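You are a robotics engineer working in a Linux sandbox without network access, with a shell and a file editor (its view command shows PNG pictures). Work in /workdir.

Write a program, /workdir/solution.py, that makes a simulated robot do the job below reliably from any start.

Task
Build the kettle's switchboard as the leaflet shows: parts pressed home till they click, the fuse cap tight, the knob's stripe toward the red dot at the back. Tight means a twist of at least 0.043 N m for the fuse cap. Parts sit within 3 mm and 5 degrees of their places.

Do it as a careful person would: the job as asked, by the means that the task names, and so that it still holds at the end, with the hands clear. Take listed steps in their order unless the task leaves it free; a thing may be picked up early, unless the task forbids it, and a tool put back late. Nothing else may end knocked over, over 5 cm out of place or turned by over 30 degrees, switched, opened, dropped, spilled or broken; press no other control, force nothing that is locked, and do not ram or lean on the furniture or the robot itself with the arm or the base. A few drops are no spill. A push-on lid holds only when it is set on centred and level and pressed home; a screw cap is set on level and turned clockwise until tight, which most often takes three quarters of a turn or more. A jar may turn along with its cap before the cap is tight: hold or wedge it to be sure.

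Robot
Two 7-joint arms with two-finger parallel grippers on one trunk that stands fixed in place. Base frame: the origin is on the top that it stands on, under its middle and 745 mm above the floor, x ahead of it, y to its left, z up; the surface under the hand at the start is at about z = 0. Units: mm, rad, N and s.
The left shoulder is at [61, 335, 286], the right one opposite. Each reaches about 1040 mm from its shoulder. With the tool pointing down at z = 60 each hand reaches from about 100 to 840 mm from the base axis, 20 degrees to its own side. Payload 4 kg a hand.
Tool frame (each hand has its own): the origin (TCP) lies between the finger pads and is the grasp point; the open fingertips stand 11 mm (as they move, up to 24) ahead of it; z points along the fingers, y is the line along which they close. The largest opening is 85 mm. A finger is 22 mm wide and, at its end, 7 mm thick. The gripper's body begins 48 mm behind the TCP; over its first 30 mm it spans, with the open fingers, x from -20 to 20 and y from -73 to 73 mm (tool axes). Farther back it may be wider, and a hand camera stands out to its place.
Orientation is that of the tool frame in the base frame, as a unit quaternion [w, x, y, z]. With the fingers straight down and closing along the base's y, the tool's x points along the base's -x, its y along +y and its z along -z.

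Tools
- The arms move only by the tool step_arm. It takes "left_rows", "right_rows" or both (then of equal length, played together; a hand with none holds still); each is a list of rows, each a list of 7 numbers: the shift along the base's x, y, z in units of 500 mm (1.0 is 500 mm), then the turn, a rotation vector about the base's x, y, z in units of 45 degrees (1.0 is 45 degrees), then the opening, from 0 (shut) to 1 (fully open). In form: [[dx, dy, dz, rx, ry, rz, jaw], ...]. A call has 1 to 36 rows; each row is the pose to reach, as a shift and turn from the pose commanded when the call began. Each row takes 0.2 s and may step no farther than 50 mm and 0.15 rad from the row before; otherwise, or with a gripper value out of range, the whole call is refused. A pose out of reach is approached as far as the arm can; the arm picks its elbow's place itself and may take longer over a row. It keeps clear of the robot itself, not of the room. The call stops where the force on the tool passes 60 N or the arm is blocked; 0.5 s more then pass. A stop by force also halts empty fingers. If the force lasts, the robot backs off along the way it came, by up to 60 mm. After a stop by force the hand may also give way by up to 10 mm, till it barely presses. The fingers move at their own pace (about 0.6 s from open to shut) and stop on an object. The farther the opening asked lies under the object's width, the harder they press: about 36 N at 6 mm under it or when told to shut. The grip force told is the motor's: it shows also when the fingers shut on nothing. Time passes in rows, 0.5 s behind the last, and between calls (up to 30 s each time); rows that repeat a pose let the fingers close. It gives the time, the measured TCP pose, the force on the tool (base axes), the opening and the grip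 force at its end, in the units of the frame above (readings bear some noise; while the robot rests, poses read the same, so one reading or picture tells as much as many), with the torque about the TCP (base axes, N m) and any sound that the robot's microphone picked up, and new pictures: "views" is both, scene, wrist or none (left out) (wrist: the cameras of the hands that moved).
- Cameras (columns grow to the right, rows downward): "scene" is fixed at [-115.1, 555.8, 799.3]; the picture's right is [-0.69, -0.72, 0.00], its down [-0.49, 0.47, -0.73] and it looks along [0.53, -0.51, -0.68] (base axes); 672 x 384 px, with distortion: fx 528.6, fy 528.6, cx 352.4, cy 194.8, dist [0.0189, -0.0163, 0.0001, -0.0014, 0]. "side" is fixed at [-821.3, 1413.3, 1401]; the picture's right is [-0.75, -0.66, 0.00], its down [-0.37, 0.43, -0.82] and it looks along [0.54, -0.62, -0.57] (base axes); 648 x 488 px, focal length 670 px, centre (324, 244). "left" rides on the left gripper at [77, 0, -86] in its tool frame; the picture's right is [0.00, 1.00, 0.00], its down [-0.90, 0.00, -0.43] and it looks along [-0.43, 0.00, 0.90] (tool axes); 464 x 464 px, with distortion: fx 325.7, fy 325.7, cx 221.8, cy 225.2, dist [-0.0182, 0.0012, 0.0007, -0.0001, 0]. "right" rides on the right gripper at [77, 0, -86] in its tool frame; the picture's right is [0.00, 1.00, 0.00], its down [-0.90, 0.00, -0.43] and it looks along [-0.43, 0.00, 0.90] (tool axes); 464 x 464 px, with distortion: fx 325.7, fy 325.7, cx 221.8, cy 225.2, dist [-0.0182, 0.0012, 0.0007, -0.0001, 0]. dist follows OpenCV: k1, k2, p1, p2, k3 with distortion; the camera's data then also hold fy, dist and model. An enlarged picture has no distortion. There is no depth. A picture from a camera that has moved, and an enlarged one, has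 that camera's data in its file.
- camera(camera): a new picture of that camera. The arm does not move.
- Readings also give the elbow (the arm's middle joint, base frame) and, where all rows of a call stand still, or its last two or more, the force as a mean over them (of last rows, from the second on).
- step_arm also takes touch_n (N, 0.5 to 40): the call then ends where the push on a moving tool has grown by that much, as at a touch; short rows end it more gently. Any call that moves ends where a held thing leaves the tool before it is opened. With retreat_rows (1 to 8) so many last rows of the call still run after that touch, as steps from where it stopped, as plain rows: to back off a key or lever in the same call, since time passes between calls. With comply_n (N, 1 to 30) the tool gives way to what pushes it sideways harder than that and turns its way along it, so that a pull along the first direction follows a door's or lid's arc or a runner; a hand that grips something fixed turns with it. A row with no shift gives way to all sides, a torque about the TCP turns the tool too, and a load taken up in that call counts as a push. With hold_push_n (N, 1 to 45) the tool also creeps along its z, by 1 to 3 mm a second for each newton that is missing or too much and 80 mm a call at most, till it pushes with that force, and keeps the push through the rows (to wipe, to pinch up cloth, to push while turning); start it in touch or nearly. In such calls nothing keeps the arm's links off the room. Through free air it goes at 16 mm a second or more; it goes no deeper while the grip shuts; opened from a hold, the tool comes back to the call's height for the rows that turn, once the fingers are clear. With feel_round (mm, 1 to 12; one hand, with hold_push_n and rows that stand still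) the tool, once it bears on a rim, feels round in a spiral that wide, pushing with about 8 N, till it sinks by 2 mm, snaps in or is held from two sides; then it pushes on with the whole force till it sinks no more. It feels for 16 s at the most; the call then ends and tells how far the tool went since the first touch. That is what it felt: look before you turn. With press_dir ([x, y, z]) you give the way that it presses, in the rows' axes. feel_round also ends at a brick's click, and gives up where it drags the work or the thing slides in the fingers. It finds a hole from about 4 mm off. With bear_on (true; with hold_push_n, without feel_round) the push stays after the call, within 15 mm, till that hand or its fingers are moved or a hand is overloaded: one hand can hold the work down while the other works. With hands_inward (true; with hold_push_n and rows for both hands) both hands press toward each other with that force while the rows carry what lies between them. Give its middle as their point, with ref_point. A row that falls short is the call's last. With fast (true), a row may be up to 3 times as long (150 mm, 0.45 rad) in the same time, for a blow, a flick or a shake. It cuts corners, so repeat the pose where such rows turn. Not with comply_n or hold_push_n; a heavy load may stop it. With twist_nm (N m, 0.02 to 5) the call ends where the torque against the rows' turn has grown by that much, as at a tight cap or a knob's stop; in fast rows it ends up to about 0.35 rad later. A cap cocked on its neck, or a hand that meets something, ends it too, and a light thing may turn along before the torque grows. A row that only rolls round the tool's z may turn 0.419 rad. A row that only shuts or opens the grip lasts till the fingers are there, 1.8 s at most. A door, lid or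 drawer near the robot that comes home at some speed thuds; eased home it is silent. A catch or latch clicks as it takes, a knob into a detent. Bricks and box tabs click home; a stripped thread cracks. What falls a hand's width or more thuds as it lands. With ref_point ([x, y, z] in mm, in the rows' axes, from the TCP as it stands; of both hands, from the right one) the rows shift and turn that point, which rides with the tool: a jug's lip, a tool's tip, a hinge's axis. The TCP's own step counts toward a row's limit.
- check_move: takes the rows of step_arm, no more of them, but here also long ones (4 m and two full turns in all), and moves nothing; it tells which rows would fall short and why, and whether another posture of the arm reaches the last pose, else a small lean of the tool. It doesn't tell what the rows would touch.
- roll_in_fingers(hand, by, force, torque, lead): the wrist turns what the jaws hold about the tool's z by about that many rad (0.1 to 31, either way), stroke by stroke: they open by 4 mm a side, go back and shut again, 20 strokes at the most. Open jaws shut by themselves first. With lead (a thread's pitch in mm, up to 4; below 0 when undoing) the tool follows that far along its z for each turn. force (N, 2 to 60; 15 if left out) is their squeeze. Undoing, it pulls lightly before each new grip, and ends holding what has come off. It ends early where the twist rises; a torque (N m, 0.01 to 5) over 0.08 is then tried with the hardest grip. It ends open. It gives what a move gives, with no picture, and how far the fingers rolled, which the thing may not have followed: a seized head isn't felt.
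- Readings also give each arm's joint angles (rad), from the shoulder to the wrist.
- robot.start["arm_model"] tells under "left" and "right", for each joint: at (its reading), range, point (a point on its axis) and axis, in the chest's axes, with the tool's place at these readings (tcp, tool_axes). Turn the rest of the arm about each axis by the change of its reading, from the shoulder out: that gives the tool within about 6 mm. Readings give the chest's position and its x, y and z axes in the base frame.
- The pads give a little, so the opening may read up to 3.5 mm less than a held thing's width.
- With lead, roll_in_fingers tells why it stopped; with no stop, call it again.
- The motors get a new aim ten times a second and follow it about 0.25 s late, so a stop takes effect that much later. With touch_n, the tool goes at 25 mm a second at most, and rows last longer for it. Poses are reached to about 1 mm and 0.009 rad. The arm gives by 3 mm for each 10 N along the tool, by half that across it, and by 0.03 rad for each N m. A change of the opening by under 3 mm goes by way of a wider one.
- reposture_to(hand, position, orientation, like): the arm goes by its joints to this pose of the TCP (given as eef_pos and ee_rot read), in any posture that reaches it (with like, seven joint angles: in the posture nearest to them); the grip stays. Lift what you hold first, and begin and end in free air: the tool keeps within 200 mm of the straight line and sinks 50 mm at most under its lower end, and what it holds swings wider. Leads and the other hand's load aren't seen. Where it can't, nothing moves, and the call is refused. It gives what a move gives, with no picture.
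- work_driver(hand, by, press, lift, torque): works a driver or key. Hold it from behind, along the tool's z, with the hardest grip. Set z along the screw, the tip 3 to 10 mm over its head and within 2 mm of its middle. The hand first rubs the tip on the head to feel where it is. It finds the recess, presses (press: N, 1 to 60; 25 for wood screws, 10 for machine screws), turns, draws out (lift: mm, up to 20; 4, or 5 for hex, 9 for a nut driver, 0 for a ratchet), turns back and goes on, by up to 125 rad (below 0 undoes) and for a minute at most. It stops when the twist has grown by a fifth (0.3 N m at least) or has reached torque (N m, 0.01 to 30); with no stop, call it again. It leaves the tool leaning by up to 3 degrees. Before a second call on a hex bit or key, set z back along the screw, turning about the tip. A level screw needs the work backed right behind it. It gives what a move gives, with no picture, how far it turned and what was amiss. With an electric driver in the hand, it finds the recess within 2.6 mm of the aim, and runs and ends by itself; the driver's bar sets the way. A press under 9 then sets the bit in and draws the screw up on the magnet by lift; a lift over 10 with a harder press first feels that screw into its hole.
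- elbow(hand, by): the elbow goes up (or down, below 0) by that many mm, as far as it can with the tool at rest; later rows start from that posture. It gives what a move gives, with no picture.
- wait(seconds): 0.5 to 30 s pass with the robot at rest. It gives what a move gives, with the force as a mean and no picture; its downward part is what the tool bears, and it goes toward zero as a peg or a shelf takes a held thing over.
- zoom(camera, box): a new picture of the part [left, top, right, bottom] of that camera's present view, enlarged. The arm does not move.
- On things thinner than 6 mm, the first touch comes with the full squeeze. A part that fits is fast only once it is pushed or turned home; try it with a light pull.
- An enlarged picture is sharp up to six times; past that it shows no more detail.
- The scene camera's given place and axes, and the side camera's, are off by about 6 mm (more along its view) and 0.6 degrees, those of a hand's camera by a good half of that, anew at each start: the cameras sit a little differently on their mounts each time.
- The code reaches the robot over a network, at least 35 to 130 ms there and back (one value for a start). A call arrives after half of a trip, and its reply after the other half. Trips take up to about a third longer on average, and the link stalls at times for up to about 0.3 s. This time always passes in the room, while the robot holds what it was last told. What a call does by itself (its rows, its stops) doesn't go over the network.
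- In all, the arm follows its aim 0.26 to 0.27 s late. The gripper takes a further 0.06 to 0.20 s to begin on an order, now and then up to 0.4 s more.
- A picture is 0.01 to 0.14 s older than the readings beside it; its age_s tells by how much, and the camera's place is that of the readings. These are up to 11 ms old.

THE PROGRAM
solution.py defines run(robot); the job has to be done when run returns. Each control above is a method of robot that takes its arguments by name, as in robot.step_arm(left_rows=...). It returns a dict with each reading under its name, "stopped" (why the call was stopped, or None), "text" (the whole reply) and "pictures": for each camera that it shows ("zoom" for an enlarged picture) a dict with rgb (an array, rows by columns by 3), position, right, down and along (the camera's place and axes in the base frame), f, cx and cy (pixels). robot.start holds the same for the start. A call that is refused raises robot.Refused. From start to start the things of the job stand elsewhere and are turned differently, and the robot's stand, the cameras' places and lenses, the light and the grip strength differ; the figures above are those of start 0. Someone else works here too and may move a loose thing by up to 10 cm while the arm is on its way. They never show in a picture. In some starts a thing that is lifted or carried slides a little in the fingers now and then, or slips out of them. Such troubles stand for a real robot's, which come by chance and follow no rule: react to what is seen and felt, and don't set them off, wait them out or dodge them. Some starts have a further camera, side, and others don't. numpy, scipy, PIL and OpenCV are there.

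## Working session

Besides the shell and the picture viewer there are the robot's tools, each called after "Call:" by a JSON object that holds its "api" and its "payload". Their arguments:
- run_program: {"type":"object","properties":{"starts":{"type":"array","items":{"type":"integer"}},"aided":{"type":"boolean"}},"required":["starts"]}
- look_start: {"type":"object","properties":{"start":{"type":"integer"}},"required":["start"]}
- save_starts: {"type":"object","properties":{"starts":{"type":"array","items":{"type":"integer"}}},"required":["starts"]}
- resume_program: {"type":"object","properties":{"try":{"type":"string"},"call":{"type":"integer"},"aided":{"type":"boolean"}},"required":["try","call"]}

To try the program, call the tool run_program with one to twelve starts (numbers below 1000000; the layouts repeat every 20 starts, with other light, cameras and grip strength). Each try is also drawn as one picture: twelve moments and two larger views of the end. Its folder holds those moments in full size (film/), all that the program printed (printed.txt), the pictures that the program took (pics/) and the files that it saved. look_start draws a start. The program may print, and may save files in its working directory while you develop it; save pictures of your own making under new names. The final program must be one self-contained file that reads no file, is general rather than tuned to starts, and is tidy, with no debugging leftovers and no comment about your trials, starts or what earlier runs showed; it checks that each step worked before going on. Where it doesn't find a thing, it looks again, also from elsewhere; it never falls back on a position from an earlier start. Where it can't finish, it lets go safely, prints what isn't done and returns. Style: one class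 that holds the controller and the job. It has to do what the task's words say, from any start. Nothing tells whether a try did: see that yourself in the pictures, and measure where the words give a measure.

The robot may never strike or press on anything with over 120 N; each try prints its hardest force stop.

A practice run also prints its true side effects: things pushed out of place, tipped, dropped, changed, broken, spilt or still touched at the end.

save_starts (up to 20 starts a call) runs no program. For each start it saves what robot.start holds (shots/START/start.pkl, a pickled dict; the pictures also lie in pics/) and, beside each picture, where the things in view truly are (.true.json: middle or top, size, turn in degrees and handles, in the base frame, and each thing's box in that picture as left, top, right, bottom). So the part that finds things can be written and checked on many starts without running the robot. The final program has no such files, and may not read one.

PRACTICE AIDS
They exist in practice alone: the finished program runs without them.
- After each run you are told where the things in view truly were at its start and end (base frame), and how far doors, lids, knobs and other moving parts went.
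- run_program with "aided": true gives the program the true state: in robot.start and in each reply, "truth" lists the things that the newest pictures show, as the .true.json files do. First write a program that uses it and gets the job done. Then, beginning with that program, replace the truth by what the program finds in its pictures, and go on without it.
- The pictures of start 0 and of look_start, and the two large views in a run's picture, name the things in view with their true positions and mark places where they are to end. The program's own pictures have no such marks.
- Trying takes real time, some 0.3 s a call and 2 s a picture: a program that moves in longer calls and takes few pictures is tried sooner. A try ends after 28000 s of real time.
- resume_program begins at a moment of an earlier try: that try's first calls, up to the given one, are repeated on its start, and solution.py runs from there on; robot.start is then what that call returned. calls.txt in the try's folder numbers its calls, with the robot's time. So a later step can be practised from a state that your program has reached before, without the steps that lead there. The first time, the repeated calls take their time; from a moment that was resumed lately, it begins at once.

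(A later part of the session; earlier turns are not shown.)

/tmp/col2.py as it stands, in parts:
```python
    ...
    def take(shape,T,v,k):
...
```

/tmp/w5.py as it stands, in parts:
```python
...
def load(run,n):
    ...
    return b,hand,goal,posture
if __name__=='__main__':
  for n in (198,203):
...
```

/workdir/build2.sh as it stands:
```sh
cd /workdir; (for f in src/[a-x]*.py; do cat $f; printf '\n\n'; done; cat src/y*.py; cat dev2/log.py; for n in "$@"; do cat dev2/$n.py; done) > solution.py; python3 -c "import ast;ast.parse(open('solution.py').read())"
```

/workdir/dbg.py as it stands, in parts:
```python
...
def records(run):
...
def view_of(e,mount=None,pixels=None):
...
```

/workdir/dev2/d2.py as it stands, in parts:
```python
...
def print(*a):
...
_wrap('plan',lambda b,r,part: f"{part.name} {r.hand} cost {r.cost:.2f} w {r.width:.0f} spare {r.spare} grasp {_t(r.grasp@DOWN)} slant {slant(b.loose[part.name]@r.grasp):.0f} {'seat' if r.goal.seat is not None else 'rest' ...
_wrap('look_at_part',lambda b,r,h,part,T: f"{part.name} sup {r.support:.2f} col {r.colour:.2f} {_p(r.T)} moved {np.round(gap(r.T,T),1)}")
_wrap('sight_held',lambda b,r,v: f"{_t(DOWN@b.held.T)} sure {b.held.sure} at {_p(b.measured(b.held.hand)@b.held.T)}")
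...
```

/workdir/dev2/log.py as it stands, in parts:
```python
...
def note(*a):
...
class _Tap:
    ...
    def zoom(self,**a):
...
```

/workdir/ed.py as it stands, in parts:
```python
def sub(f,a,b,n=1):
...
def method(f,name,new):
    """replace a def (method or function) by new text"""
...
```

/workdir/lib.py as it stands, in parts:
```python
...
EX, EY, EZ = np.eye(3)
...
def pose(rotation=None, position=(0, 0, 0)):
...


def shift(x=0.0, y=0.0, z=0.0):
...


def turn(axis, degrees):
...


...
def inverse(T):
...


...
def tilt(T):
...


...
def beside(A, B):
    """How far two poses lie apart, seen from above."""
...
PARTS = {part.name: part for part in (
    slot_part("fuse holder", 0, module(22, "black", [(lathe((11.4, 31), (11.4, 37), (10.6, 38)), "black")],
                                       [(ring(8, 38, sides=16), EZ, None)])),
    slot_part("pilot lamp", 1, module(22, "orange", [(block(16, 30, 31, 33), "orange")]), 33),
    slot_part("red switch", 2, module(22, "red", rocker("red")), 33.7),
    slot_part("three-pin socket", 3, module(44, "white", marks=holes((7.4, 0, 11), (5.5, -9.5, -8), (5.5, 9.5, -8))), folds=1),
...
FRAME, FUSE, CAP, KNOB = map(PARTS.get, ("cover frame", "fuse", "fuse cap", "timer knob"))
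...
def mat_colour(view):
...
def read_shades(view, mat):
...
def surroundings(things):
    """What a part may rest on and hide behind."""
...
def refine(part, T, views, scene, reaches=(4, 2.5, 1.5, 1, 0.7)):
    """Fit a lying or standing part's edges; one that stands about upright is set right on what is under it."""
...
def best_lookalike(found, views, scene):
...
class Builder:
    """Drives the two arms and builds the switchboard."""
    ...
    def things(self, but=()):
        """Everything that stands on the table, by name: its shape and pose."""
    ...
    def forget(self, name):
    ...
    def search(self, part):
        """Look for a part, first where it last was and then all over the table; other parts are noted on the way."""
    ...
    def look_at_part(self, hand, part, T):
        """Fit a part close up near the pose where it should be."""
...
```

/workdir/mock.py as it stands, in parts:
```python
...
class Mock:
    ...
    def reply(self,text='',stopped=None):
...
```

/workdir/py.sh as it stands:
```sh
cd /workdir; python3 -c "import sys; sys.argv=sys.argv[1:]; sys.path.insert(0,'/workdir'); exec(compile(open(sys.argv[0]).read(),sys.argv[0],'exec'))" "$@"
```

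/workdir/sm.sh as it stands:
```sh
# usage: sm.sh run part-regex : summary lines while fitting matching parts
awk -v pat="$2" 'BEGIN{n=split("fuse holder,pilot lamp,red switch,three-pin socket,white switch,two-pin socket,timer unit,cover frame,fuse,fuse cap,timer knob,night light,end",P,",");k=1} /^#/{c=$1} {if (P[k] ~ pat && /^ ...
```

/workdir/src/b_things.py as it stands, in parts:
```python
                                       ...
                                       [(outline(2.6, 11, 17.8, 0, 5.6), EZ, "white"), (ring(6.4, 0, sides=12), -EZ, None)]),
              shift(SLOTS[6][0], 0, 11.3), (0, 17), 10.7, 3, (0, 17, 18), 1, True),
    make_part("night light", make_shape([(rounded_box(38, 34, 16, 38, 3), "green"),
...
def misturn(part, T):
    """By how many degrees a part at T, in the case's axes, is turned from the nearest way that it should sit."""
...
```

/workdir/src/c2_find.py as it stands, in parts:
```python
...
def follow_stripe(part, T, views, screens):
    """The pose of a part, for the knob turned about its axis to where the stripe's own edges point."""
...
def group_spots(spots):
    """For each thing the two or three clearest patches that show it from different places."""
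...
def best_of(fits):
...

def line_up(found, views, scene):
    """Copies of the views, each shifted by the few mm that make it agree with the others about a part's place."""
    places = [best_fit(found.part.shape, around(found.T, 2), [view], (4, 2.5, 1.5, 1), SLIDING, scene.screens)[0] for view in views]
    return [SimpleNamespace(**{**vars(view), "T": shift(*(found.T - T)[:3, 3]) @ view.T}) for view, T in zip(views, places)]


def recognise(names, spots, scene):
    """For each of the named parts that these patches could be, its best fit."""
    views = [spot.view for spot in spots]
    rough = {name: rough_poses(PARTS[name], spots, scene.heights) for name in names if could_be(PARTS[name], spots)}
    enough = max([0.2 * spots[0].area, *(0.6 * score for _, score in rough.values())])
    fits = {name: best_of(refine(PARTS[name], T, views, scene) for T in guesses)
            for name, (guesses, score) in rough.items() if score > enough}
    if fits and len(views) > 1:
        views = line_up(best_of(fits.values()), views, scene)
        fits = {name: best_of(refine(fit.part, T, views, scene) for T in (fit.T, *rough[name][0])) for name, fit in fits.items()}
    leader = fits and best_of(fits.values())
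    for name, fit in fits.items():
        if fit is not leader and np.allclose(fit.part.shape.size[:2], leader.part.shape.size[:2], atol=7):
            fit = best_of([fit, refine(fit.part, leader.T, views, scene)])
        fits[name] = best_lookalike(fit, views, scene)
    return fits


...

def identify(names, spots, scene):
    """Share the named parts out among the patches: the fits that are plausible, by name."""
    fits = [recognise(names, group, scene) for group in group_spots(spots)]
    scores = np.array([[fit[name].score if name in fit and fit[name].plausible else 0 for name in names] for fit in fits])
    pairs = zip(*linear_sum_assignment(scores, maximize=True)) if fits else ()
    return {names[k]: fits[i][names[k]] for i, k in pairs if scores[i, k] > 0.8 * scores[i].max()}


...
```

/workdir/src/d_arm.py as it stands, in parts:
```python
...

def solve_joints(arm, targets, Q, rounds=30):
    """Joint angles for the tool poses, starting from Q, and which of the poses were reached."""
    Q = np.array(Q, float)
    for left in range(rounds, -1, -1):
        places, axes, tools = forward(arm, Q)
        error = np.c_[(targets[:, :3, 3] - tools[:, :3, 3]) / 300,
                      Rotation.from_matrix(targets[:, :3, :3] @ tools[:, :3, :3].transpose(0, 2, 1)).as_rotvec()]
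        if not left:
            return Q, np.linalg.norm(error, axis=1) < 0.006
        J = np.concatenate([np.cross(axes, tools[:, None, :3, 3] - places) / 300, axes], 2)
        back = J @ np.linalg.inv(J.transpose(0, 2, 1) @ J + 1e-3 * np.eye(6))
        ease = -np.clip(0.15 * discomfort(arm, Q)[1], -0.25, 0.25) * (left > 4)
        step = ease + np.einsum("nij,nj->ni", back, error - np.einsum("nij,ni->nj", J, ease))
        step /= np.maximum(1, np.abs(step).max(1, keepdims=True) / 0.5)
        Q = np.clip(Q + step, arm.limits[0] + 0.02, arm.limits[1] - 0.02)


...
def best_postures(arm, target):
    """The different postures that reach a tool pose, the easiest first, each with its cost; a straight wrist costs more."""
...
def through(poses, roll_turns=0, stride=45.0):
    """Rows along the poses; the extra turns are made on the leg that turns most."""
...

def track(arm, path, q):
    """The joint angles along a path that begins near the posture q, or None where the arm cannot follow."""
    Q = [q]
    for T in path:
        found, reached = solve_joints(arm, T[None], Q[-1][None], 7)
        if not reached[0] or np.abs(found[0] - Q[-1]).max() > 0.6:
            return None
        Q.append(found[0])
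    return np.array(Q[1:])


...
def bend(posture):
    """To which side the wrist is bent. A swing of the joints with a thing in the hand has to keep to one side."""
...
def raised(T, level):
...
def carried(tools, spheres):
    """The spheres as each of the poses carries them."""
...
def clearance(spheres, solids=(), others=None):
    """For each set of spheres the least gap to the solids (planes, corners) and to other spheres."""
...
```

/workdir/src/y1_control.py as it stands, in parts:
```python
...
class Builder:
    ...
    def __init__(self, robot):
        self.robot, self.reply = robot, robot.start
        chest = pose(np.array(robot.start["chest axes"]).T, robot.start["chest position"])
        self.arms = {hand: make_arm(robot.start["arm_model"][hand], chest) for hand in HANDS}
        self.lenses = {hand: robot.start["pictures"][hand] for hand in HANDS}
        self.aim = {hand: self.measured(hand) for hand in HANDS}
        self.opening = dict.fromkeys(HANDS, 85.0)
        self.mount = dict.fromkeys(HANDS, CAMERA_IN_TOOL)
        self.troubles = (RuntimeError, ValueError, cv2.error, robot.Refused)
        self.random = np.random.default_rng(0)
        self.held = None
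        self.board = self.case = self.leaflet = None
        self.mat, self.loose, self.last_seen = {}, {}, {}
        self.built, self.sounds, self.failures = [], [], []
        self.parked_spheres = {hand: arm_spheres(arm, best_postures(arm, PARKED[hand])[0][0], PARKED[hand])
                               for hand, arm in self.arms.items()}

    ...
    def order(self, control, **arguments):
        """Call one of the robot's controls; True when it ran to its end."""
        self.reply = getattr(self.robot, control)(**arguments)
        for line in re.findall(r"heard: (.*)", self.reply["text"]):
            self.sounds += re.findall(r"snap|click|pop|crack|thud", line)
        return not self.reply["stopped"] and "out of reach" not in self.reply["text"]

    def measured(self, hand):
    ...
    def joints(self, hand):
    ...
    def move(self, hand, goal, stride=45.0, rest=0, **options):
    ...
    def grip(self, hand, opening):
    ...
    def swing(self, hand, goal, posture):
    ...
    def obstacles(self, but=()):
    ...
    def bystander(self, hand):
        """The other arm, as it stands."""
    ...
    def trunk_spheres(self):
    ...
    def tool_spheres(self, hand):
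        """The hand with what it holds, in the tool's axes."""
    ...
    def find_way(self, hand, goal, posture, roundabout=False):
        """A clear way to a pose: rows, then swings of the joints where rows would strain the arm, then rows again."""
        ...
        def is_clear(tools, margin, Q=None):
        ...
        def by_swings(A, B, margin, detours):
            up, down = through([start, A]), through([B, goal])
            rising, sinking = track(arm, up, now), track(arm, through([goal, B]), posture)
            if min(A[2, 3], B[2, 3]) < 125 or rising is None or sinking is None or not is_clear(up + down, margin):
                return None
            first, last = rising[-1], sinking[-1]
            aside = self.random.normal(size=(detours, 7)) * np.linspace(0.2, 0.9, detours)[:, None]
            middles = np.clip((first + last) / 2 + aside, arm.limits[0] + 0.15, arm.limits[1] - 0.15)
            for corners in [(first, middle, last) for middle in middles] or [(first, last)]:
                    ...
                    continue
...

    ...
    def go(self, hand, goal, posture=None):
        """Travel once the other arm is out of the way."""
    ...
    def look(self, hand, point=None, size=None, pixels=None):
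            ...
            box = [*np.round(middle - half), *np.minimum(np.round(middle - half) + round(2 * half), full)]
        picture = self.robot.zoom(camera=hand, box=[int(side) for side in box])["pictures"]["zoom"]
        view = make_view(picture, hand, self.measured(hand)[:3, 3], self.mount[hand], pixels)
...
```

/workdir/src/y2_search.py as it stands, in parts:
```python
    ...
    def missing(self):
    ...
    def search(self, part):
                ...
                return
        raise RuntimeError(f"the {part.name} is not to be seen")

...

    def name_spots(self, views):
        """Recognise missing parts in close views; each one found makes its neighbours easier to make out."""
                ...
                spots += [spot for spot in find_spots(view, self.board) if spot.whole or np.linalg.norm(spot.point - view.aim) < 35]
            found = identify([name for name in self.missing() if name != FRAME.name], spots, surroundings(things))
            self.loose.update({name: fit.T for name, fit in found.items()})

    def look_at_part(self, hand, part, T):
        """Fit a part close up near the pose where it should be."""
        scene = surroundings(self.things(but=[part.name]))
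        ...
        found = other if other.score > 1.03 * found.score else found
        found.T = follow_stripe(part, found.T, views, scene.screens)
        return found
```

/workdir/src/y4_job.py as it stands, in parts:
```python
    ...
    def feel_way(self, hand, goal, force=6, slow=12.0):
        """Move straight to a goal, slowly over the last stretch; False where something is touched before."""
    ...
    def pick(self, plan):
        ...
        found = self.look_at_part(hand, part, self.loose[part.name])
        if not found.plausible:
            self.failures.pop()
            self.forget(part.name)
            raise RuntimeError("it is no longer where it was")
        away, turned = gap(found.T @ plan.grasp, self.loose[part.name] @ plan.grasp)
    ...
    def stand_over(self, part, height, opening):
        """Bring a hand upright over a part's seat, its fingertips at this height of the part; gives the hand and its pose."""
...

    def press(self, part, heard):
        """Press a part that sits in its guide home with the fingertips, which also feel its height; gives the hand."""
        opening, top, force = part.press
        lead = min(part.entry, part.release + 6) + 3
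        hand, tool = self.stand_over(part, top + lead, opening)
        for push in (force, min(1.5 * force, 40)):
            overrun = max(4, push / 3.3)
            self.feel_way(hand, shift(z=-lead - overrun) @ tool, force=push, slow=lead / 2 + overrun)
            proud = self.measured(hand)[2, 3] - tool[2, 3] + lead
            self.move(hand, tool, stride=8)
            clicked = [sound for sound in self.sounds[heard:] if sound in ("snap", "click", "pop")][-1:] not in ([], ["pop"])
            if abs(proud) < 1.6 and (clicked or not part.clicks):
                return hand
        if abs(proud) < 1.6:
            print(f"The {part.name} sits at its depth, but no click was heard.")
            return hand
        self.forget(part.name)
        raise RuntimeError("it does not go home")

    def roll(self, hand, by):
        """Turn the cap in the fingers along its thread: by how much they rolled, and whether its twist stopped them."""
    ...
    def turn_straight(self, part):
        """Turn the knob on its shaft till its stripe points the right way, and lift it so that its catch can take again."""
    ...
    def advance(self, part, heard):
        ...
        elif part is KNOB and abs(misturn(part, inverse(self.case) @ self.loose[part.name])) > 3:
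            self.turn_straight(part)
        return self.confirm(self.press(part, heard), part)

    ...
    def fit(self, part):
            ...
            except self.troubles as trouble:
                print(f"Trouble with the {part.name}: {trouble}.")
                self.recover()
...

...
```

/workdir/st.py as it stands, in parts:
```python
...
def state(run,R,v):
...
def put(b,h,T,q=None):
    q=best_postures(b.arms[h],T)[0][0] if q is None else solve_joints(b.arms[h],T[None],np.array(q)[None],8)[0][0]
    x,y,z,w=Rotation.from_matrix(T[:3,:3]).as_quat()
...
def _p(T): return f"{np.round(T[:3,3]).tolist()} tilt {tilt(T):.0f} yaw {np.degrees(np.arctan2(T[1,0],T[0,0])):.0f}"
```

```bash
cd /workdir && ls runs | tr '\n' ' '; echo; grep -H 'pop' runs/02[2-7]*/log.txt | sed -E 's/runs\///; s/\/log.txt//; s/ M=.*heard/ heard/; s/cpu=[0-9.]* //' | cut -c1-200; echo; python3 - <<'E'
import re,glob,numpy as np
names="fuse holder,pilot lamp,red switch,three-pin socket,white switch,two-pin socket,timer unit,cover frame,fuse,fuse cap,timer knob,night light,end".split(',')
D={}
for f in sorted(glob.glob('/workdir/runs/02[2-7]*/log.txt')):
    k=0
    for l in open(f):
        if 'fit ====' in l: k+=1
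        if 'feel_way<press' in l:
            F=eval(re.search(r'F=(\[.*?\])',l)[1]); h=re.search(r'heard: ([a-z, ]*?)( \||$| e=)',l)
            D.setdefault(names[k],[]).append((round(np.hypot(*F[:2])),round(F[2]),(h[1] if h else '-')[:12].replace('snap','s').replace('click','c').replace(' ','')))
for k,v in D.items(): print(k,' '.join(f"{a}/{b}{c}" for a,b,c in v))
E
```

```text
002_start0 003_start0 004_start0 005_start0 006_start0 007_start0 008_start1 008_start10 008_start11 008_start15 008_start2 008_start8 009_start0 010_start0 011_start0 012_start0 013_start0 014_start0 015_start0 016_start22 016_start30 017_start22 018_start22 018_start24 018_start27 018_start28 018_start30 018_start31 018_start32 018_start33 018_start34 018_start35 018_start37 018_start39 019_start0 019_start1 020_start0 021_start0 022_start10 022_start11 022_start12 022_start15 022_start2 022_start3 022_start4 022_start5 022_start6 022_start7 022_start8 022_start9 023_start10 023_start11 023_start2 023_start5 023_start7 023_start8 024_start1 024_start12 024_start13 024_start14 024_start3 024_start4 024_start6 025_start3 025_start9 026_start3 027_start0 027_start13 027_start15 027_start16 027_start17 027_start3 027_start9 
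022_start15:#385 t=840.0 step right 1 turn_straight<advance {'twist_nm': 0.15} p=[380.3, -99.9, 101.0] F=[0.5, -0.5, 0.5] heard: pop e=[0.3, 0.2, -0.2]
027_start15:#367 t=806.9 step right 9 feel_way<press {'touch_n': 18} p=[380.7, -100.9, 111.0] F=[-3.0, -1.9, 14.5] heard: snap, pop e=[0.5, -1.1, 5.0]

fuse holder 4/20s 4/20s 4/19s 5/20s 4/17s 4/13s 3/18s 4/16s 3/21s 5/16s 2/15s 6/16s 4/19s 5/17s 6/19s 5/17s 4/18s 5/13s 6/20s 4/15s 4/20s 5/16s 5/17s
pilot lamp 3/17s 2/17s 1/13s 4/17s 4/15s 2/17s 4/16s 3/14s 2/16s 3/15s 2/14s 6/17s 2/13s 6/16s 2/14s 4/17s 3/17s 1/17s 3/17s 4/18s 3/13s 3/14s 4/15s
red switch 5/17s 6/17s 4/14s 3/17s 2/15s 4/14s 3/16s 3/14s 5/17s 3/18s 3/16s 3/15s 3/14s 3/17s 1/15s 2/16s 3/16s 4/19s 4/16s 2/16s 5/20s 2/14s 4/14s
three-pin socket 5/17s 4/18s 3/15s 5/16s 2/16s 3/14s 4/15s 3/20s 4/15s 5/14s 2/16s 5/18s 2/17s 4/13s 1/16s 3/13s 3/16s 4/19s 5/10s 3/15s 3/21s 5/13s 3/14s
white switch 5/13s 6/19s 5/16s 4/21s 4/20s 2/15s 4/15s 2/16s 4/16s 4/12s 5/18s 3/17s 5/17s 3/14s 2/11s 5/13s 4/15s 4/17s 4/17s 1/19s 5/14s 7/21s
two-pin socket 5/17s 5/20s 3/14s 3/20s 2/13s 1/1s 3/13s 2/18s 4/17s 3/13s 3/16s 3/18s 4/16s 5/14s 3/20s 1/0s 4/13s 4/16s 5/19s 1/2s 4/13s 2/23s
timer unit 5/18s 4/21s 3/14s 3/23s 3/14s 4/14s 3/13s 5/13s 4/15s 3/19s 4/14s 1/20s 4/13s 2/17s 3/20s 2/13s 3/16s 5/16s 2/21s 5/10s 4/21s
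cover frame 5/20s 7/25s 4/19s 4/23s 6/18s 6/22s 6/16s 5/15s 5/20s 3/17s 4/19s 4/20s 5/18s 1/20s 4/24s 5/17s 6/20s 4/17s 4/16s 5/16s 4/23s
fuse 1/1- 1/-2- 0/0- 1/0- 1/1- 1/1- 0/0- 1/0- 0/0- 0/0- 1/0- 0/2- 1/0- 1/1- 1/0- 1/0- 0/0- 0/0- 1/1- 1/0- 1/1- 1/1- 1/3- 1/1- 1/1- 0/1- 1/1- 0/1- 0/1- 1/0- 0/1- 1/1- 0/1-
fuse cap 1/1- 0/0- 1/0- 0/1- 0/0- 0/1- 1/0- 1/1- 1/1- 1/1- 2/1- 1/0- 1/0- 0/1- 1/1- 0/0- 0/1- 1/0- 1/0-
timer knob 3/12s 3/11- 7/18- 2/15s 1/14s 1/10s 3/14s 3/17s 2/9s 3/13s 2/8s 1/8s 3/10s 1/12s 4/14s 4/12s 3/10s 4/14s,pop 9/18- 2/15s 3/14s 4/15s
night light 9/25s 7/28s 4/26s 9/26s 7/28s 6/29s 8/25s 9/29s 7/23s 5/18s 6/22s 9/30s 9/31s 7/26s 7/26s 10/28s 5/35s 8/28s 9/32s
```

```bash
cd /workdir && cat ed.py && cat > /tmp/e11.py <<'E'
from ed import *
sub('src/d_arm.py','''def track(arm, path, q):
    """The joint angles along a path that begins near the posture q, or None where the arm cannot follow."""
    Q = [q]
    for T in path:
        found, reached = solve_joints(arm, T[None], Q[-1][None], 7)''','''def track(arm, path, q, easing=3):
    """The joint angles along a path that begins near the posture q, or None where the arm cannot follow."""
    Q = [q]
    for T in path:
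        found, reached = solve_joints(arm, T[None], Q[-1][None], easing)''')
sub('src/d_arm.py','''def solve_joints(arm, targets, Q, rounds=30):
    """Joint angles for the tool poses, starting from Q, and which of the poses were reached."""
    Q = np.array(Q, float)
    for left in range(rounds, -1, -1):''','''def solve_joints(arm, targets, Q, easing=26):
    """Joint angles for the tool poses, found from Q and eased for so many rounds, and which of the poses were reached."""
    Q = np.array(Q, float)
    for left in range(easing + 4, -1, -1):''')
sub('src/y1_control.py','''            rising, sinking = track(arm, up, now), track(arm, through([goal, B]), posture)
            if min(A[2, 3], B[2, 3]) < 125 or rising is None or sinking is None or not is_clear(up + down, margin):
                return None
            first, last = rising[-1], sinking[-1]
''','''            if min(A[2, 3], B[2, 3]) < 125 or not is_clear(up + down, margin):
                return None
            rising, sinking = track(arm, up, now, easing=0), track(arm, through([goal, B]), posture)
            if rising is None or sinking is None or not is_clear([A, B], margin + 6, np.array([rising[-1], sinking[-1]])):
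                return None
            first, last = rising[-1], sinking[-1]
''')
method('src/y1_control.py','travel','''    def come_forward(self, hand):
        """Lift the hand and draw it toward the open space before the trunk, as far as its way is clear."""
        start = self.aim[hand]
        ready = pose(start[:3, :3], (340, 170 if hand == "left" else -170, 260))
        path = [start, *through([start, raised(start, 200), ready], stride=25)]
        room = clearance(carried(path, self.tool_spheres(hand)), self.obstacles(),
                         np.vstack([self.trunk_spheres(), self.bystander(hand)]))
        self.follow(hand, path[1:np.argmax(np.r_[room, -np.inf] < min(room[0], 10) - 1)])

    def travel(self, hand, goal, posture=None):
        """Bring the hand to a pose, in the given posture or else in another; True when it got there."""
        postures = [q for q, _ in best_postures(self.arms[hand], goal)]
        if self.held and self.held.hand == hand:
            postures.sort(key=lambda q: bend(q) != bend(self.joints(hand)))
        postures = ([] if posture is None else [posture]) + postures[:3]
        for attempt, posture in enumerate(postures[:2] + postures):
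            if attempt == len(postures[:2]):
                self.come_forward(hand)
            for roundabout in (False, True):
                way = self.find_way(hand, goal, posture, roundabout)
                if way is None:
                    break
                before, swings, after = way
                with contextlib.suppress(self.robot.Refused):
                    return self.follow(hand, before) and all(self.swing(hand, *to) for to in swings) and self.follow(hand, after)
        return False
''')
sub('src/y1_control.py','''        self.reply = getattr(self.robot, control)(**arguments)
        for line in re.findall(r"heard: (.*)", self.reply["text"]):
            self.sounds += re.findall(r"snap|click|pop|crack|thud", line)
        return not self.reply["stopped"] and "out of reach" not in self.reply["text"]
''','''        self.reply = self.listen(getattr(self.robot, control)(**arguments))
        return not self.reply["stopped"] and "out of reach" not in self.reply["text"]

    def listen(self, reply):
        """Note the sounds of catches that take or let go."""
        for line in re.findall(r"heard: (.*)", reply["text"]):
            self.sounds += re.findall(r"snap|click|pop", line)
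        return reply
''')
sub('src/y1_control.py','''picture = self.robot.zoom(camera=hand, box=[int(side) for side in box])["pictures"]["zoom"]''','''picture = self.listen(self.robot.zoom(camera=hand, box=[int(side) for side in box]))["pictures"]["zoom"]''')
method('src/y4_job.py','press','''    def press(self, part, heard):
        """Press a part that sits in its guide home with the fingertips, which also feel its height; gives the hand."""
        opening, top, force = part.press
        lead, is_down = min(part.entry, part.release + 6) + 3, False
        for push in np.minimum(force * np.array([1, 1.25, 1.5]), 40).tolist():
            if is_down:
                self.reseat(part, self.case @ part.seat)
            hand, tool = self.stand_over(part, top + lead, opening)
            overrun = max(4, push / 3.3)
            self.feel_way(hand, shift(z=-lead - overrun) @ tool, force=push, slow=lead / 2 + overrun)
            is_down = abs(self.measured(hand)[2, 3] - tool[2, 3] + lead) < 1.6
            self.move(hand, tool, stride=8)
            if is_down and (not part.clicks or self.sounds[heard:] and self.sounds[-1] != "pop"):
                return hand
        if is_down:
            print(f"The {part.name} sits at its depth, but its catch was not heard to take.")
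            return hand
        self.forget(part.name)
        raise RuntimeError("it does not go home")
''')
method('src/y4_job.py','turn_straight','''    def reseat(self, part, T):
        """Turn a part that sits at T straight, and lift it a little so that its catch can take anew."""
        (low, high), width, in_case = part.band, part.shape.size[1], inverse(self.case) @ T
        lead = part.shape.size[2] - 0.55 * low - 0.45 * high + 4
        hand, tool = self.stand_over(part, (in_case - part.seat)[2, 3] + part.shape.size[2] + 4, width + 10)
        tool = shift(z=-lead) @ tool
        if self.feel_way(hand, tool):
            self.grip(hand, width - 4)
            self.move(hand, tool @ turn(EZ, misturn(part, in_case)), twist_nm=0.15)
            self.move(hand, shift(z=4) @ self.aim[hand], stride=2)
            self.grip(hand, width + 10)
''')
sub('src/y4_job.py','self.turn_straight(part)','self.reseat(part, self.loose[part.name])')
sub('src/b_things.py','(0, 17, 18), 1, True','(0, 17, 13), 1, True')
E
sh py.sh /tmp/e11.py && sed -i 's/np.array(q)\[None\],8)/np.array(q)[None],0)/' st.py && grep -n 'solve_joints' src/*.py && cat > /tmp/w6.py <<'E'
exec(open('/tmp/w5.py').read().split("if __name__")[0])
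for n in (198,203,221):
    b,h,goal,q=load('027_start16',n); arm=b.arms[h]; now=b.joints(h); S=b.aim[h]
    t=time.time(); w=b.find_way(h,goal,q); print(n,w and [len(x) for x in w],round(time.time()-t,1))
    def follow(hand,path,**k):
        Q=track(arm,path,b.joints(hand),easing=0); print('  escape',len(path),_p(path[-1]),Q[-1].round(1)); put(b,hand,path[-1],Q[-1])
    b.follow=follow; b.come_forward(h)
    for q in [q]+[q for q,_ in best_postures(arm,goal)[:3]]:
        t=time.time(); w=b.find_way(h,goal,q); print('   ',q.round(1),w and [len(x) for x in w],round(time.time()-t,1))
E
sh py.sh /tmp/w6.py
```

```text
def sub(f,a,b,n=1):
    f='/workdir/src/'+f if not f.startswith(('src','/','dev')) else f
    s=open(f).read(); assert s.count(a)>=1,(f,a); assert n==0 or s.count(a)==n,(f,a,s.count(a)); open(f,'w').write(s.replace(a,b))
def method(f,name,new):
    """replace a def (method or function) by new text"""
    import re
    f='/workdir/src/'+f; s=open(f).read()
    m=re.search(r'^( *)def '+name+r'\(',s,re.M); ind=m.group(1)
    e=re.search(r'\n\n+(?= {0,%d}[^ \n])'%len(ind),s[m.end():])
    end=m.end()+e.start() if e else len(s.rstrip('\n'))
    new=new.strip('\n')
    if not new: open(f,'w').write(s[:m.start()]+s[end:].lstrip('\n')); return
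    open(f,'w').write(s[:m.start()]+new+s[end:])Traceback (most recent call last):
  File "<string>", line 1, in <module>
    import sys; sys.argv=sys.argv[1:]; sys.path.insert(0,'/workdir'); exec(compile(open(sys.argv[0]).read(),sys.argv[0],'exec'))
                                                                      ~~~~^^^^^^^^^^^^^^^^^^^^^^^^^^^^^^^^^^^^^^^^^^^^^^^^^^^^^^
  File "/tmp/e11.py", line 29, in <module>
    method('src/y1_control.py','travel','''    def come_forward(self, hand):
    ~~~~~~^^^^^^^^^^^^^^^^^^^^^^^^^^^^^^^^^^^^^^^^^^^^^^^^^^^^^^^^^^^^^^^^^^
            """Lift the hand and draw it toward the open space before the trunk, as far as its way is clear."""
            ^^^^^^^^^^^^^^^^^^^^^^^^^^^^^^^^^^^^^^^^^^^^^^^^^^^^^^^^^^^^^^^^^^^^^^^^^^^^^^^^^^^^^^^^^^^^^^^^^^^
    ...<23 lines>...
            return False
            ^^^^^^^^^^^^
    ''')
    ^^^^
  File "/workdir/ed.py", line 7, in method
    f='/workdir/src/'+f; s=open(f).read()
                           ~~~~^^^
FileNotFoundError: [Errno 2] No such file or directory: '/workdir/src/src/y1_control.py'
Traceback (most recent call last):
  File "<string>", line 1, in <module>
    import sys; sys.argv=sys.argv[1:]; sys.path.insert(0,'/workdir'); exec(compile(open(sys.argv[0]).read(),sys.argv[0],'exec'))
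                                                                                   ~~~~^^^^^^^^^^^^^
FileNotFoundError: [Errno 2] No such file or directory: '/tmp/w6.py'
```

```bash
cd /workdir && cp keep/src_027/*.py src/ && sed -i "s#method('src/#method('#" /tmp/e11.py && sh py.sh /tmp/e11.py && sed -i 's/np.array(q)\[None\],8)/np.array(q)[None],0)/' st.py && grep -n 'solve_joints' src/*.py; cat > /tmp/w6.py <<'E'
exec(open('/tmp/w5.py').read().split("if __name__")[0])
for n in (198,203,221):
    b,h,goal,q=load('027_start16',n); arm=b.arms[h]; now=b.joints(h); S=b.aim[h]
    t=time.time(); w=b.find_way(h,goal,q); print(n,w and [len(x) for x in w],round(time.time()-t,1))
    def follow(hand,path,**k):
        Q=track(arm,path,b.joints(hand),easing=0); print('  escape',len(path),_p(path[-1]),Q[-1].round(1)); put(b,hand,path[-1],Q[-1])
    b.follow=follow; b.come_forward(h)
    for q in [q]+[q for q,_ in best_postures(arm,goal)[:3]]:
        t=time.time(); w=b.find_way(h,goal,q); print('   ',q.round(1),w and [len(x) for x in w],round(time.time()-t,1))
E
sh py.sh /tmp/w6.py
```

```text
src/d_arm.py:43:def solve_joints(arm, targets, Q, easing=26):
src/d_arm.py:73:    Q, reached = solve_joints(arm, np.tile(target, (len(seeds), 1, 1)), seeds)
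src/d_arm.py:104:        found, reached = solve_joints(arm, T[None], Q[-1][None], easing)
198 None 9.0
  escape 20 [340.0, -170.0, 260.0] tilt 180 yaw 78 [-1.7 -0.2 -2.   1.9 -0.2  1.2  1.2]
    [ 0.3  0.4 -0.6  2.  -2.8 -0.8 -2.7] None 6.2
    [ 0.8  0.4  0.   2.  -0.   0.8  0.8] [0, 1, 0] 0.1
    [ 1.4  0.5  0.9  2.   2.6 -0.9 -1.8] None 5.7
    [ 0.3  0.4 -0.6  2.  -2.8 -0.8 -2.7] None 5.5
203 [1, 2, 0] 1.6
  escape 20 [340.0, -170.0, 260.0] tilt 180 yaw 78 [-1.7 -0.2 -1.9  1.9 -0.2  1.2  1.2]
    [ 1.  -0.3  1.4  1.8  0.3  1.4  0.3] [10, 0, 0] 0.1
    [-0.7  0.   0.1  1.8 -0.   1.3  0.7] [10, 0, 0] 0.1
    [-1.2  0.  -0.4  1.8  0.   1.3  0.7] [10, 0, 0] 0.1
    [ 1.  -0.3  1.4  1.8  0.3  1.4  0.3] [10, 0, 0] 0.1
221 [1, 3, 1] 1.1
  escape 20 [340.0, -170.0, 260.0] tilt 180 yaw 78 [-1.7 -0.2 -1.9  1.9 -0.2  1.2  1.2]
    [ 1.8  0.7  0.7  1.7  2.6 -0.9  2. ] [0, 4, 1] 1.1
    [ 1.4  0.6  0.   1.7 -0.   0.8 -1.6] [0, 2, 1] 1.0
    [ 0.9  0.7 -0.7  1.7 -2.6 -0.9  1.1] [0, 2, 1] 1.1
    [ 1.8  0.7  0.7  1.7  2.6 -0.9  2. ] [0, 4, 1] 1.1
```

```bash
cd /workdir && sed -n 20,60p dbg.py; du -sh runs; df -h /workdir | tail -1; cat > /tmp/id.py <<'E'
from st import *
from st import _p
import re
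for run in sys.argv[1:]:
    R=records(run); L=open(f'/workdir/runs/{run}/log.txt').read().split('\n'); out=[]
    b=None
    for v,e in enumerate(R):
        if e['who']!='look_at_part': continue
        i=[k for k,l in enumerate(L) if l.startswith(f"#{e['n']} ")][0]
        l=[x for x in L[i:i+4] if x.startswith('>> look_at_part')][0]
        m=re.match(r'>> look_at_part (.*) sup (\S+) col (\S+)',l); part=PARTS[m[1]]
        if part in (FRAME,FUSE) or part.name=='night light': continue
        if b is None: b=state(run,R,v)
        b.case=e['case']; b.loose=dict(e['loose']); b.built=list(e['built'])
        view=view_of(e); b.look=lambda *a,**k: view
        f=b.look_at_part(e['hand'],part,b.loose[part.name]); scene=surroundings(b.things(but=[part.name]))
        if not f.plausible: continue
        alts={}
        for o in PARTS.values():
            if o is not part and o.name not in b.built and np.allclose(o.shape.size[:2],part.shape.size[:2],atol=7):
                a=best_lookalike(refine(o,f.T,[view],scene),[view],scene); alts[o.name]=a.score/f.score
        if alts:
            k=max(alts,key=alts.get); out.append(f"{part.name[:9]}{'' if tilt(f.T)<5 else '@%d'%tilt(f.T)}:{k[:9]} {alts[k]:.2f}")
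    print(run,'; '.join(out),flush=True)
E
timeout 550 sh py.sh /tmp/id.py 027_start0 027_start9 027_start15 027_start17
```

```text
            try: x=pickle.load(f)
            except (EOFError,pickle.UnpicklingError): return out
            out+=x if isinstance(x,list) else [x]
def view_of(e,mount=None,pixels=None):
    v=make_view(e['pic'],e['hand'],e['tcp'],e['mount'] if mount is None else mount[e['hand']],pixels or e.get('pixels'))
    v.robot_depth=cv2.resize(e['depth'],tuple(v.size.tolist()),interpolation=cv2.INTER_NEAREST).astype(np.float32); v.e=e
    return v
def truths(R):
    d={}
    for e in R:
        for t in e['truth'] or []: d.setdefault(t['name'],t)
    return d
DATA=[22,24,27,28,30,31,32,33,34,35,37,39]
5.4G	runs
/dev/vda        252G  7.3G   74G   9% /Traceback (most recent call last):
  File "<string>", line 1, in <module>
    import sys; sys.argv=sys.argv[1:]; sys.path.insert(0,'/workdir'); exec(compile(open(sys.argv[0]).read(),sys.argv[0],'exec'))
                                                                      ~~~~^^^^^^^^^^^^^^^^^^^^^^^^^^^^^^^^^^^^^^^^^^^^^^^^^^^^^^
  File "/tmp/id.py", line 16, in <module>
    f=b.look_at_part(e['hand'],part,b.loose[part.name]); scene=surroundings(b.things(but=[part.name]))
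  File "/workdir/lib.py", line 1642, in look_at_part
    found = refine(part, T, views, scene)
  File "/workdir/lib.py", line 777, in refine
    found = judge(part, fit_pose(part.shape, T, views, reaches, RESTING, scene.screens), views, scene)
  File "/workdir/lib.py", line 731, in judge
    colour, area = (float(value[0]) for value in colour_scores(part.shape, T[None], views, 1000))
                                                 ~~~~~~~~~~~~~^^^^^^^^^^^^^^^^^^^^^^^^^^^^^^^^^^
  File "/workdir/lib.py", line 672, in colour_scores
    which, index, places, row, column, area = sighted(view, local, shape.skin[::step], weights * shape.area[::step] * step)
                                              ~~~~~~~^^^^^^^^^^^^^^^^^^^^^^^^^^^^^^^^^^^^^^^^^^^^^^^^^^^^^^^^^^^^^^^^^^^^^^
  File "/workdir/lib.py", line 662, in sighted
    return which, index, places, row, column, weights[which, index] * (inside & view.unexplained[row, column])
                                                                                ^^^^^^^^^^^^^^^^
AttributeError: 'types.SimpleNamespace' object has no attribute 'unexplained'
```

```bash
cd /workdir && cat >> dbg.py <<'E'
def mats(R):
    m={}
    for e in R[:8]:
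        if m.get(e['hand']) is None: m[e['hand']]=mat_colour(view_of(e))
    return m
def shaded(e,m):
    v=view_of(e); read_shades(v,m[e['hand']]); return v
E
sed -i 's/view=view_of(e); b.look/view=shaded(e,mats(R)); b.look/' /tmp/id.py; timeout 570 sh py.sh /tmp/id.py 027_start0 027_start9 027_start15 027_start17 027_start13 027_start3
```

```text
027_start0 fuse hold:white swi 0.45; pilot lam:white swi 0.22; red switc:white swi 0.27; three-pin:timer uni 0.80; two-pin s:timer uni 0.14; timer uni:night lig -0.04; fuse cap:timer kno 0.66
027_start9 fuse hold:white swi 0.21; pilot lam:red switc 0.46; red switc:white swi 0.30; three-pin:timer uni 0.81; two-pin s@11:timer uni 0.13; timer uni:night lig -0.03; fuse cap:timer kno 0.68
027_start15 fuse hold@89:white swi 0.92; fuse hold@90:pilot lam 0.53; fuse hold:white swi 0.09; pilot lam:red switc 0.43; red switc:white swi 0.24; three-pin:timer uni 0.82; two-pin s:timer uni 0.28; timer uni:night lig -0.04; fuse cap:timer kno 0.64
027_start17 fuse hold:white swi 0.22; pilot lam:white swi 0.25; red switc:white swi 0.26; three-pin@17:timer uni 0.82; two-pin s:timer uni 0.27; timer uni@18:night lig -0.02; fuse cap:timer kno 0.65
027_start13 fuse hold:white swi 0.30; pilot lam:white swi 0.21; red switc:white swi 0.28; three-pin:timer uni 0.79; two-pin s:timer uni 0.22; timer uni:night lig -0.03; fuse cap:timer kno 0.70; fuse cap:timer kno 0.63
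027_start3 fuse hold:white swi 0.19; pilot lam@23:red switc 0.39; red switc:white swi 0.25; three-pin:timer uni 0.79; two-pin s@15:timer uni 0.54; timer uni@17:night lig 0.04; fuse cap:timer kno 0.58
```

```bash
cd /workdir && cat > /tmp/e12.py <<'E'
from ed import *
sub('src/c2_find.py','''def line_up(''','''def same_footprint(first, second):
    return first is not second and np.allclose(first.shape.size[:2], second.shape.size[:2], atol=7)


def line_up(''')
sub('src/c2_find.py','if fit is not leader and np.allclose(fit.part.shape.size[:2], leader.part.shape.size[:2], atol=7):','if same_footprint(fit.part, leader.part):')
method('c2_find.py','identify','''def identify(names, spots, scene, is_credible):
    """Share the named parts out among the patches: the fits that are credible, by name."""
    fits = [recognise(names, group, scene) for group in group_spots(spots)]
    scores = np.array([[fit[name].score if name in fit and is_credible(fit[name]) else 0 for name in names] for fit in fits])
    pairs = zip(*linear_sum_assignment(scores, maximize=True)) if fits else ()
    return {names[k]: fits[i][names[k]] for i, k in pairs if scores[i, k] > 0.8 * scores[i].max()}
''')
sub('src/y2_search.py','''            found = identify([name for name in self.missing() if name != FRAME.name], spots, surroundings(things))
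''','''            names = [name for name in self.missing() if name != FRAME.name]
            found = identify(names, spots, surroundings(things), self.is_credible)
''')
sub('src/y2_search.py','''    def name_spots(self''','''    def is_credible(self, fit):
        """Whether a fit is plausible and not where close looks have twice failed to find that part."""
        return fit.plausible and sum(beside(fit.T, T) < 25 for T in self.refuted[fit.part.name]) < 2

    def name_spots(self''')
sub('src/y2_search.py','''        raise RuntimeError(f"the {part.name} is not to be seen")''','''        self.refuted[part.name].clear()
        raise RuntimeError("it is not to be seen")''')
sub('src/y1_control.py','''        self.built, self.sounds''','''        self.refuted = {name: [] for name in PARTS}
        self.built, self.sounds''')
sub('src/y2_search.py','''        """Fit a part close up near the pose where it should be."""''','''        """Fit a part close up near the pose where it should be; or another part, if that fits clearly better."""''')
sub('src/y2_search.py','''        found.T = follow_stripe(part, found.T, views, scene.screens)
        return found''','''        found.T = follow_stripe(part, found.T, views, scene.screens)
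        rivals = [best_lookalike(refine(other, found.T, views, scene), views, scene)
                  for other in PARTS.values() if other.name not in self.built and same_footprint(other, part)]
        return best_of([found, *(rival for rival in rivals if rival.plausible and rival.score > 1.15 * found.score)])''')
sub('src/y4_job.py','''        if not found.plausible:
            self.failures.pop()
            self.forget(part.name)
            raise RuntimeError("it is no longer where it was")''','''        if not found.plausible or found.part is not part:
            self.failures.pop()
            self.refuted[part.name].append(self.loose[part.name])
            self.forget(part.name)
            if found.plausible:
                self.loose[found.part.name] = found.T
            raise RuntimeError("it is not where it was seen")''')
E
sh py.sh /tmp/e12.py; sed -i 's/f"{part.name} sup {r.support:.2f} col {r.colour:.2f} {_p(r.T)} moved/f"{r.part.name} sup {r.support:.2f} col {r.colour:.2f} {_p(r.T)} moved/' dev2/log.py; for r in runs/02[2-7]*; do echo "$(basename $r): $(grep -h Trouble $r/printed.txt | sed 's/Trouble with the //' | uniq | tr '\n' '|' | cut -c1-330)"; done | grep -v ': $'; grep -h -B1 -A3 'left the\|leaves\|slipped' runs/024_start1/log.txt | cut -c1-330 | head -24
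```

```text
022_start10: fuse holder: the way with it is barred.|fuse holder: the way to it is barred.|fuse holder: it is no longer where it was.|
022_start15: fuse holder: it is no longer where it was.|fuse: it is no longer where it was.|
022_start5: red switch: the way with it is barred.|cover frame: no hand can get at it.|fuse: it is no longer where it was.|fuse: it does not go home.|
022_start7: pilot lamp: the way with it is barred.|pilot lamp: it is no longer where it was.|fuse: it is no longer where it was.|fuse: it does not go home.|
022_start9: fuse: it is no longer where it was.|fuse: it is not seen in its place.|
023_start11: red switch: it is not in the fingers.|red switch: it is no longer where it was.|
023_start7: fuse holder: it is no longer where it was.|
023_start8: cover frame: it is not in the fingers.|night light: the fingers met something.|night light: the way with it is barred.|
024_start1: three-pin socket: it has left the fingers.|
024_start13: fuse holder: it is no longer where it was.|
024_start3: timer unit: the way with it is barred.|timer unit: it is no longer where it was.|timer unit: the timer unit is not to be seen.|
024_start4: white switch: it is no longer where it was.|
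024_start6: fuse: it is not seen in its place.|
027_start0: fuse holder: it is no longer where it was.|
027_start13: cover frame: no hand can get at it.|
027_start16: red switch: the fingers did not close on it as they should.|white switch: the way with it is barred.|white switch: the way to it is barred.|
#167 t=249.2 cpu=0.0 step left 4 pick<advance  p=[355.4, 354.5, 79.7] F=[-0.4, 0.7, -0.4] M=[0.01, 0.0, -0.01] w=39.8 q=[0.5, 0.5, 0.8, 2.3, -0.6, 0.6, -0.8]  e=[0.6, 0.1, 0.3]
#168 t=251.9 cpu=0.5 step left 20 travel<carry  p=[360.4, 290.9, 131.7] F=[-0.2, 0.2, 0.2] M=[0.05, 0.02, 0.0] w=0.1 q=[0.8, 0.3, 0.8, 2.2, -0.4, 0.7, -0.7] stopped in row 8 (left hand): the held thing left the tool; the commanded pose is now the measured one e=[0.0, 0.0, 0.0]
PRINT Trouble with the three-pin socket: it has left the fingers.
#169 t=254.4 cpu=0.1 step left 8 travel<go  p=[395.7, 380.7, 319.0] F=[-1.1, -0.4, -0.7] M=[-0.05, 0.0, -0.01] w=0.1 q=[0.8, -0.4, 0.8, 2.1, 0.4, 0.9, -0.2]  e=[-0.9, 0.7, -0.5]
#170 t=255.9 cpu=0.0 step left 1 grip<scan  p=[395.6, 380.7, 318.7] F=[0.6, 0.2, 0.3] M=[0.02, -0.01, -0.02] w=85.1 q=[0.8, -0.4, 0.8, 2.1, 0.4, 0.9, -0.2]  e=[-1.0, 0.7, -0.8]
#171 cpu=0.0 zoom left v81 scan None None
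```

```bash
cd /workdir && cat > dev2/drop.py <<'E'

LIMIT=2600
_follow=Builder.follow
def _dropping(self,hand,path,**o):
    f=_sys._getframe(1); names=[]
    while f: names.append(f.f_code.co_name); f=f.f_back
    if not hasattr(self,'_todrop'):
        self._rng=np.random.default_rng(int(abs(self.robot.start['left_eef_pos'][0]*10+self.robot.start['pictures']['left']['rgb'].mean()*1000)))
        self._todrop={list(PARTS)[self._rng.integers(7)],'fuse',*self._rng.choice(['cover frame','fuse cap','timer knob','night light'],3,replace=False)}
        note('todrop',self._todrop)
    if self.held and self.held.part.name in self._todrop and names[0]=='travel' and 'insert' in names and len(path)>=1:
        self._todrop.discard(self.held.part.name); k=int(self._rng.integers(1,len(path)+1))
        _follow(self,hand,path[:k]); note('>> DROP',self.held.part.name,_p(self.measured(hand)@self.held.T))
        self.opening[hand]=min(85,self.held.width+14); _follow(self,hand,[self.aim[hand]]*4)
        self.opening[hand]=0; _follow(self,hand,[self.aim[hand]]*4)
        return False
    return _follow(self,hand,path,**o)
Builder.follow=_dropping
E
sh build2.sh d2 drop
```

```text
(no output)
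```

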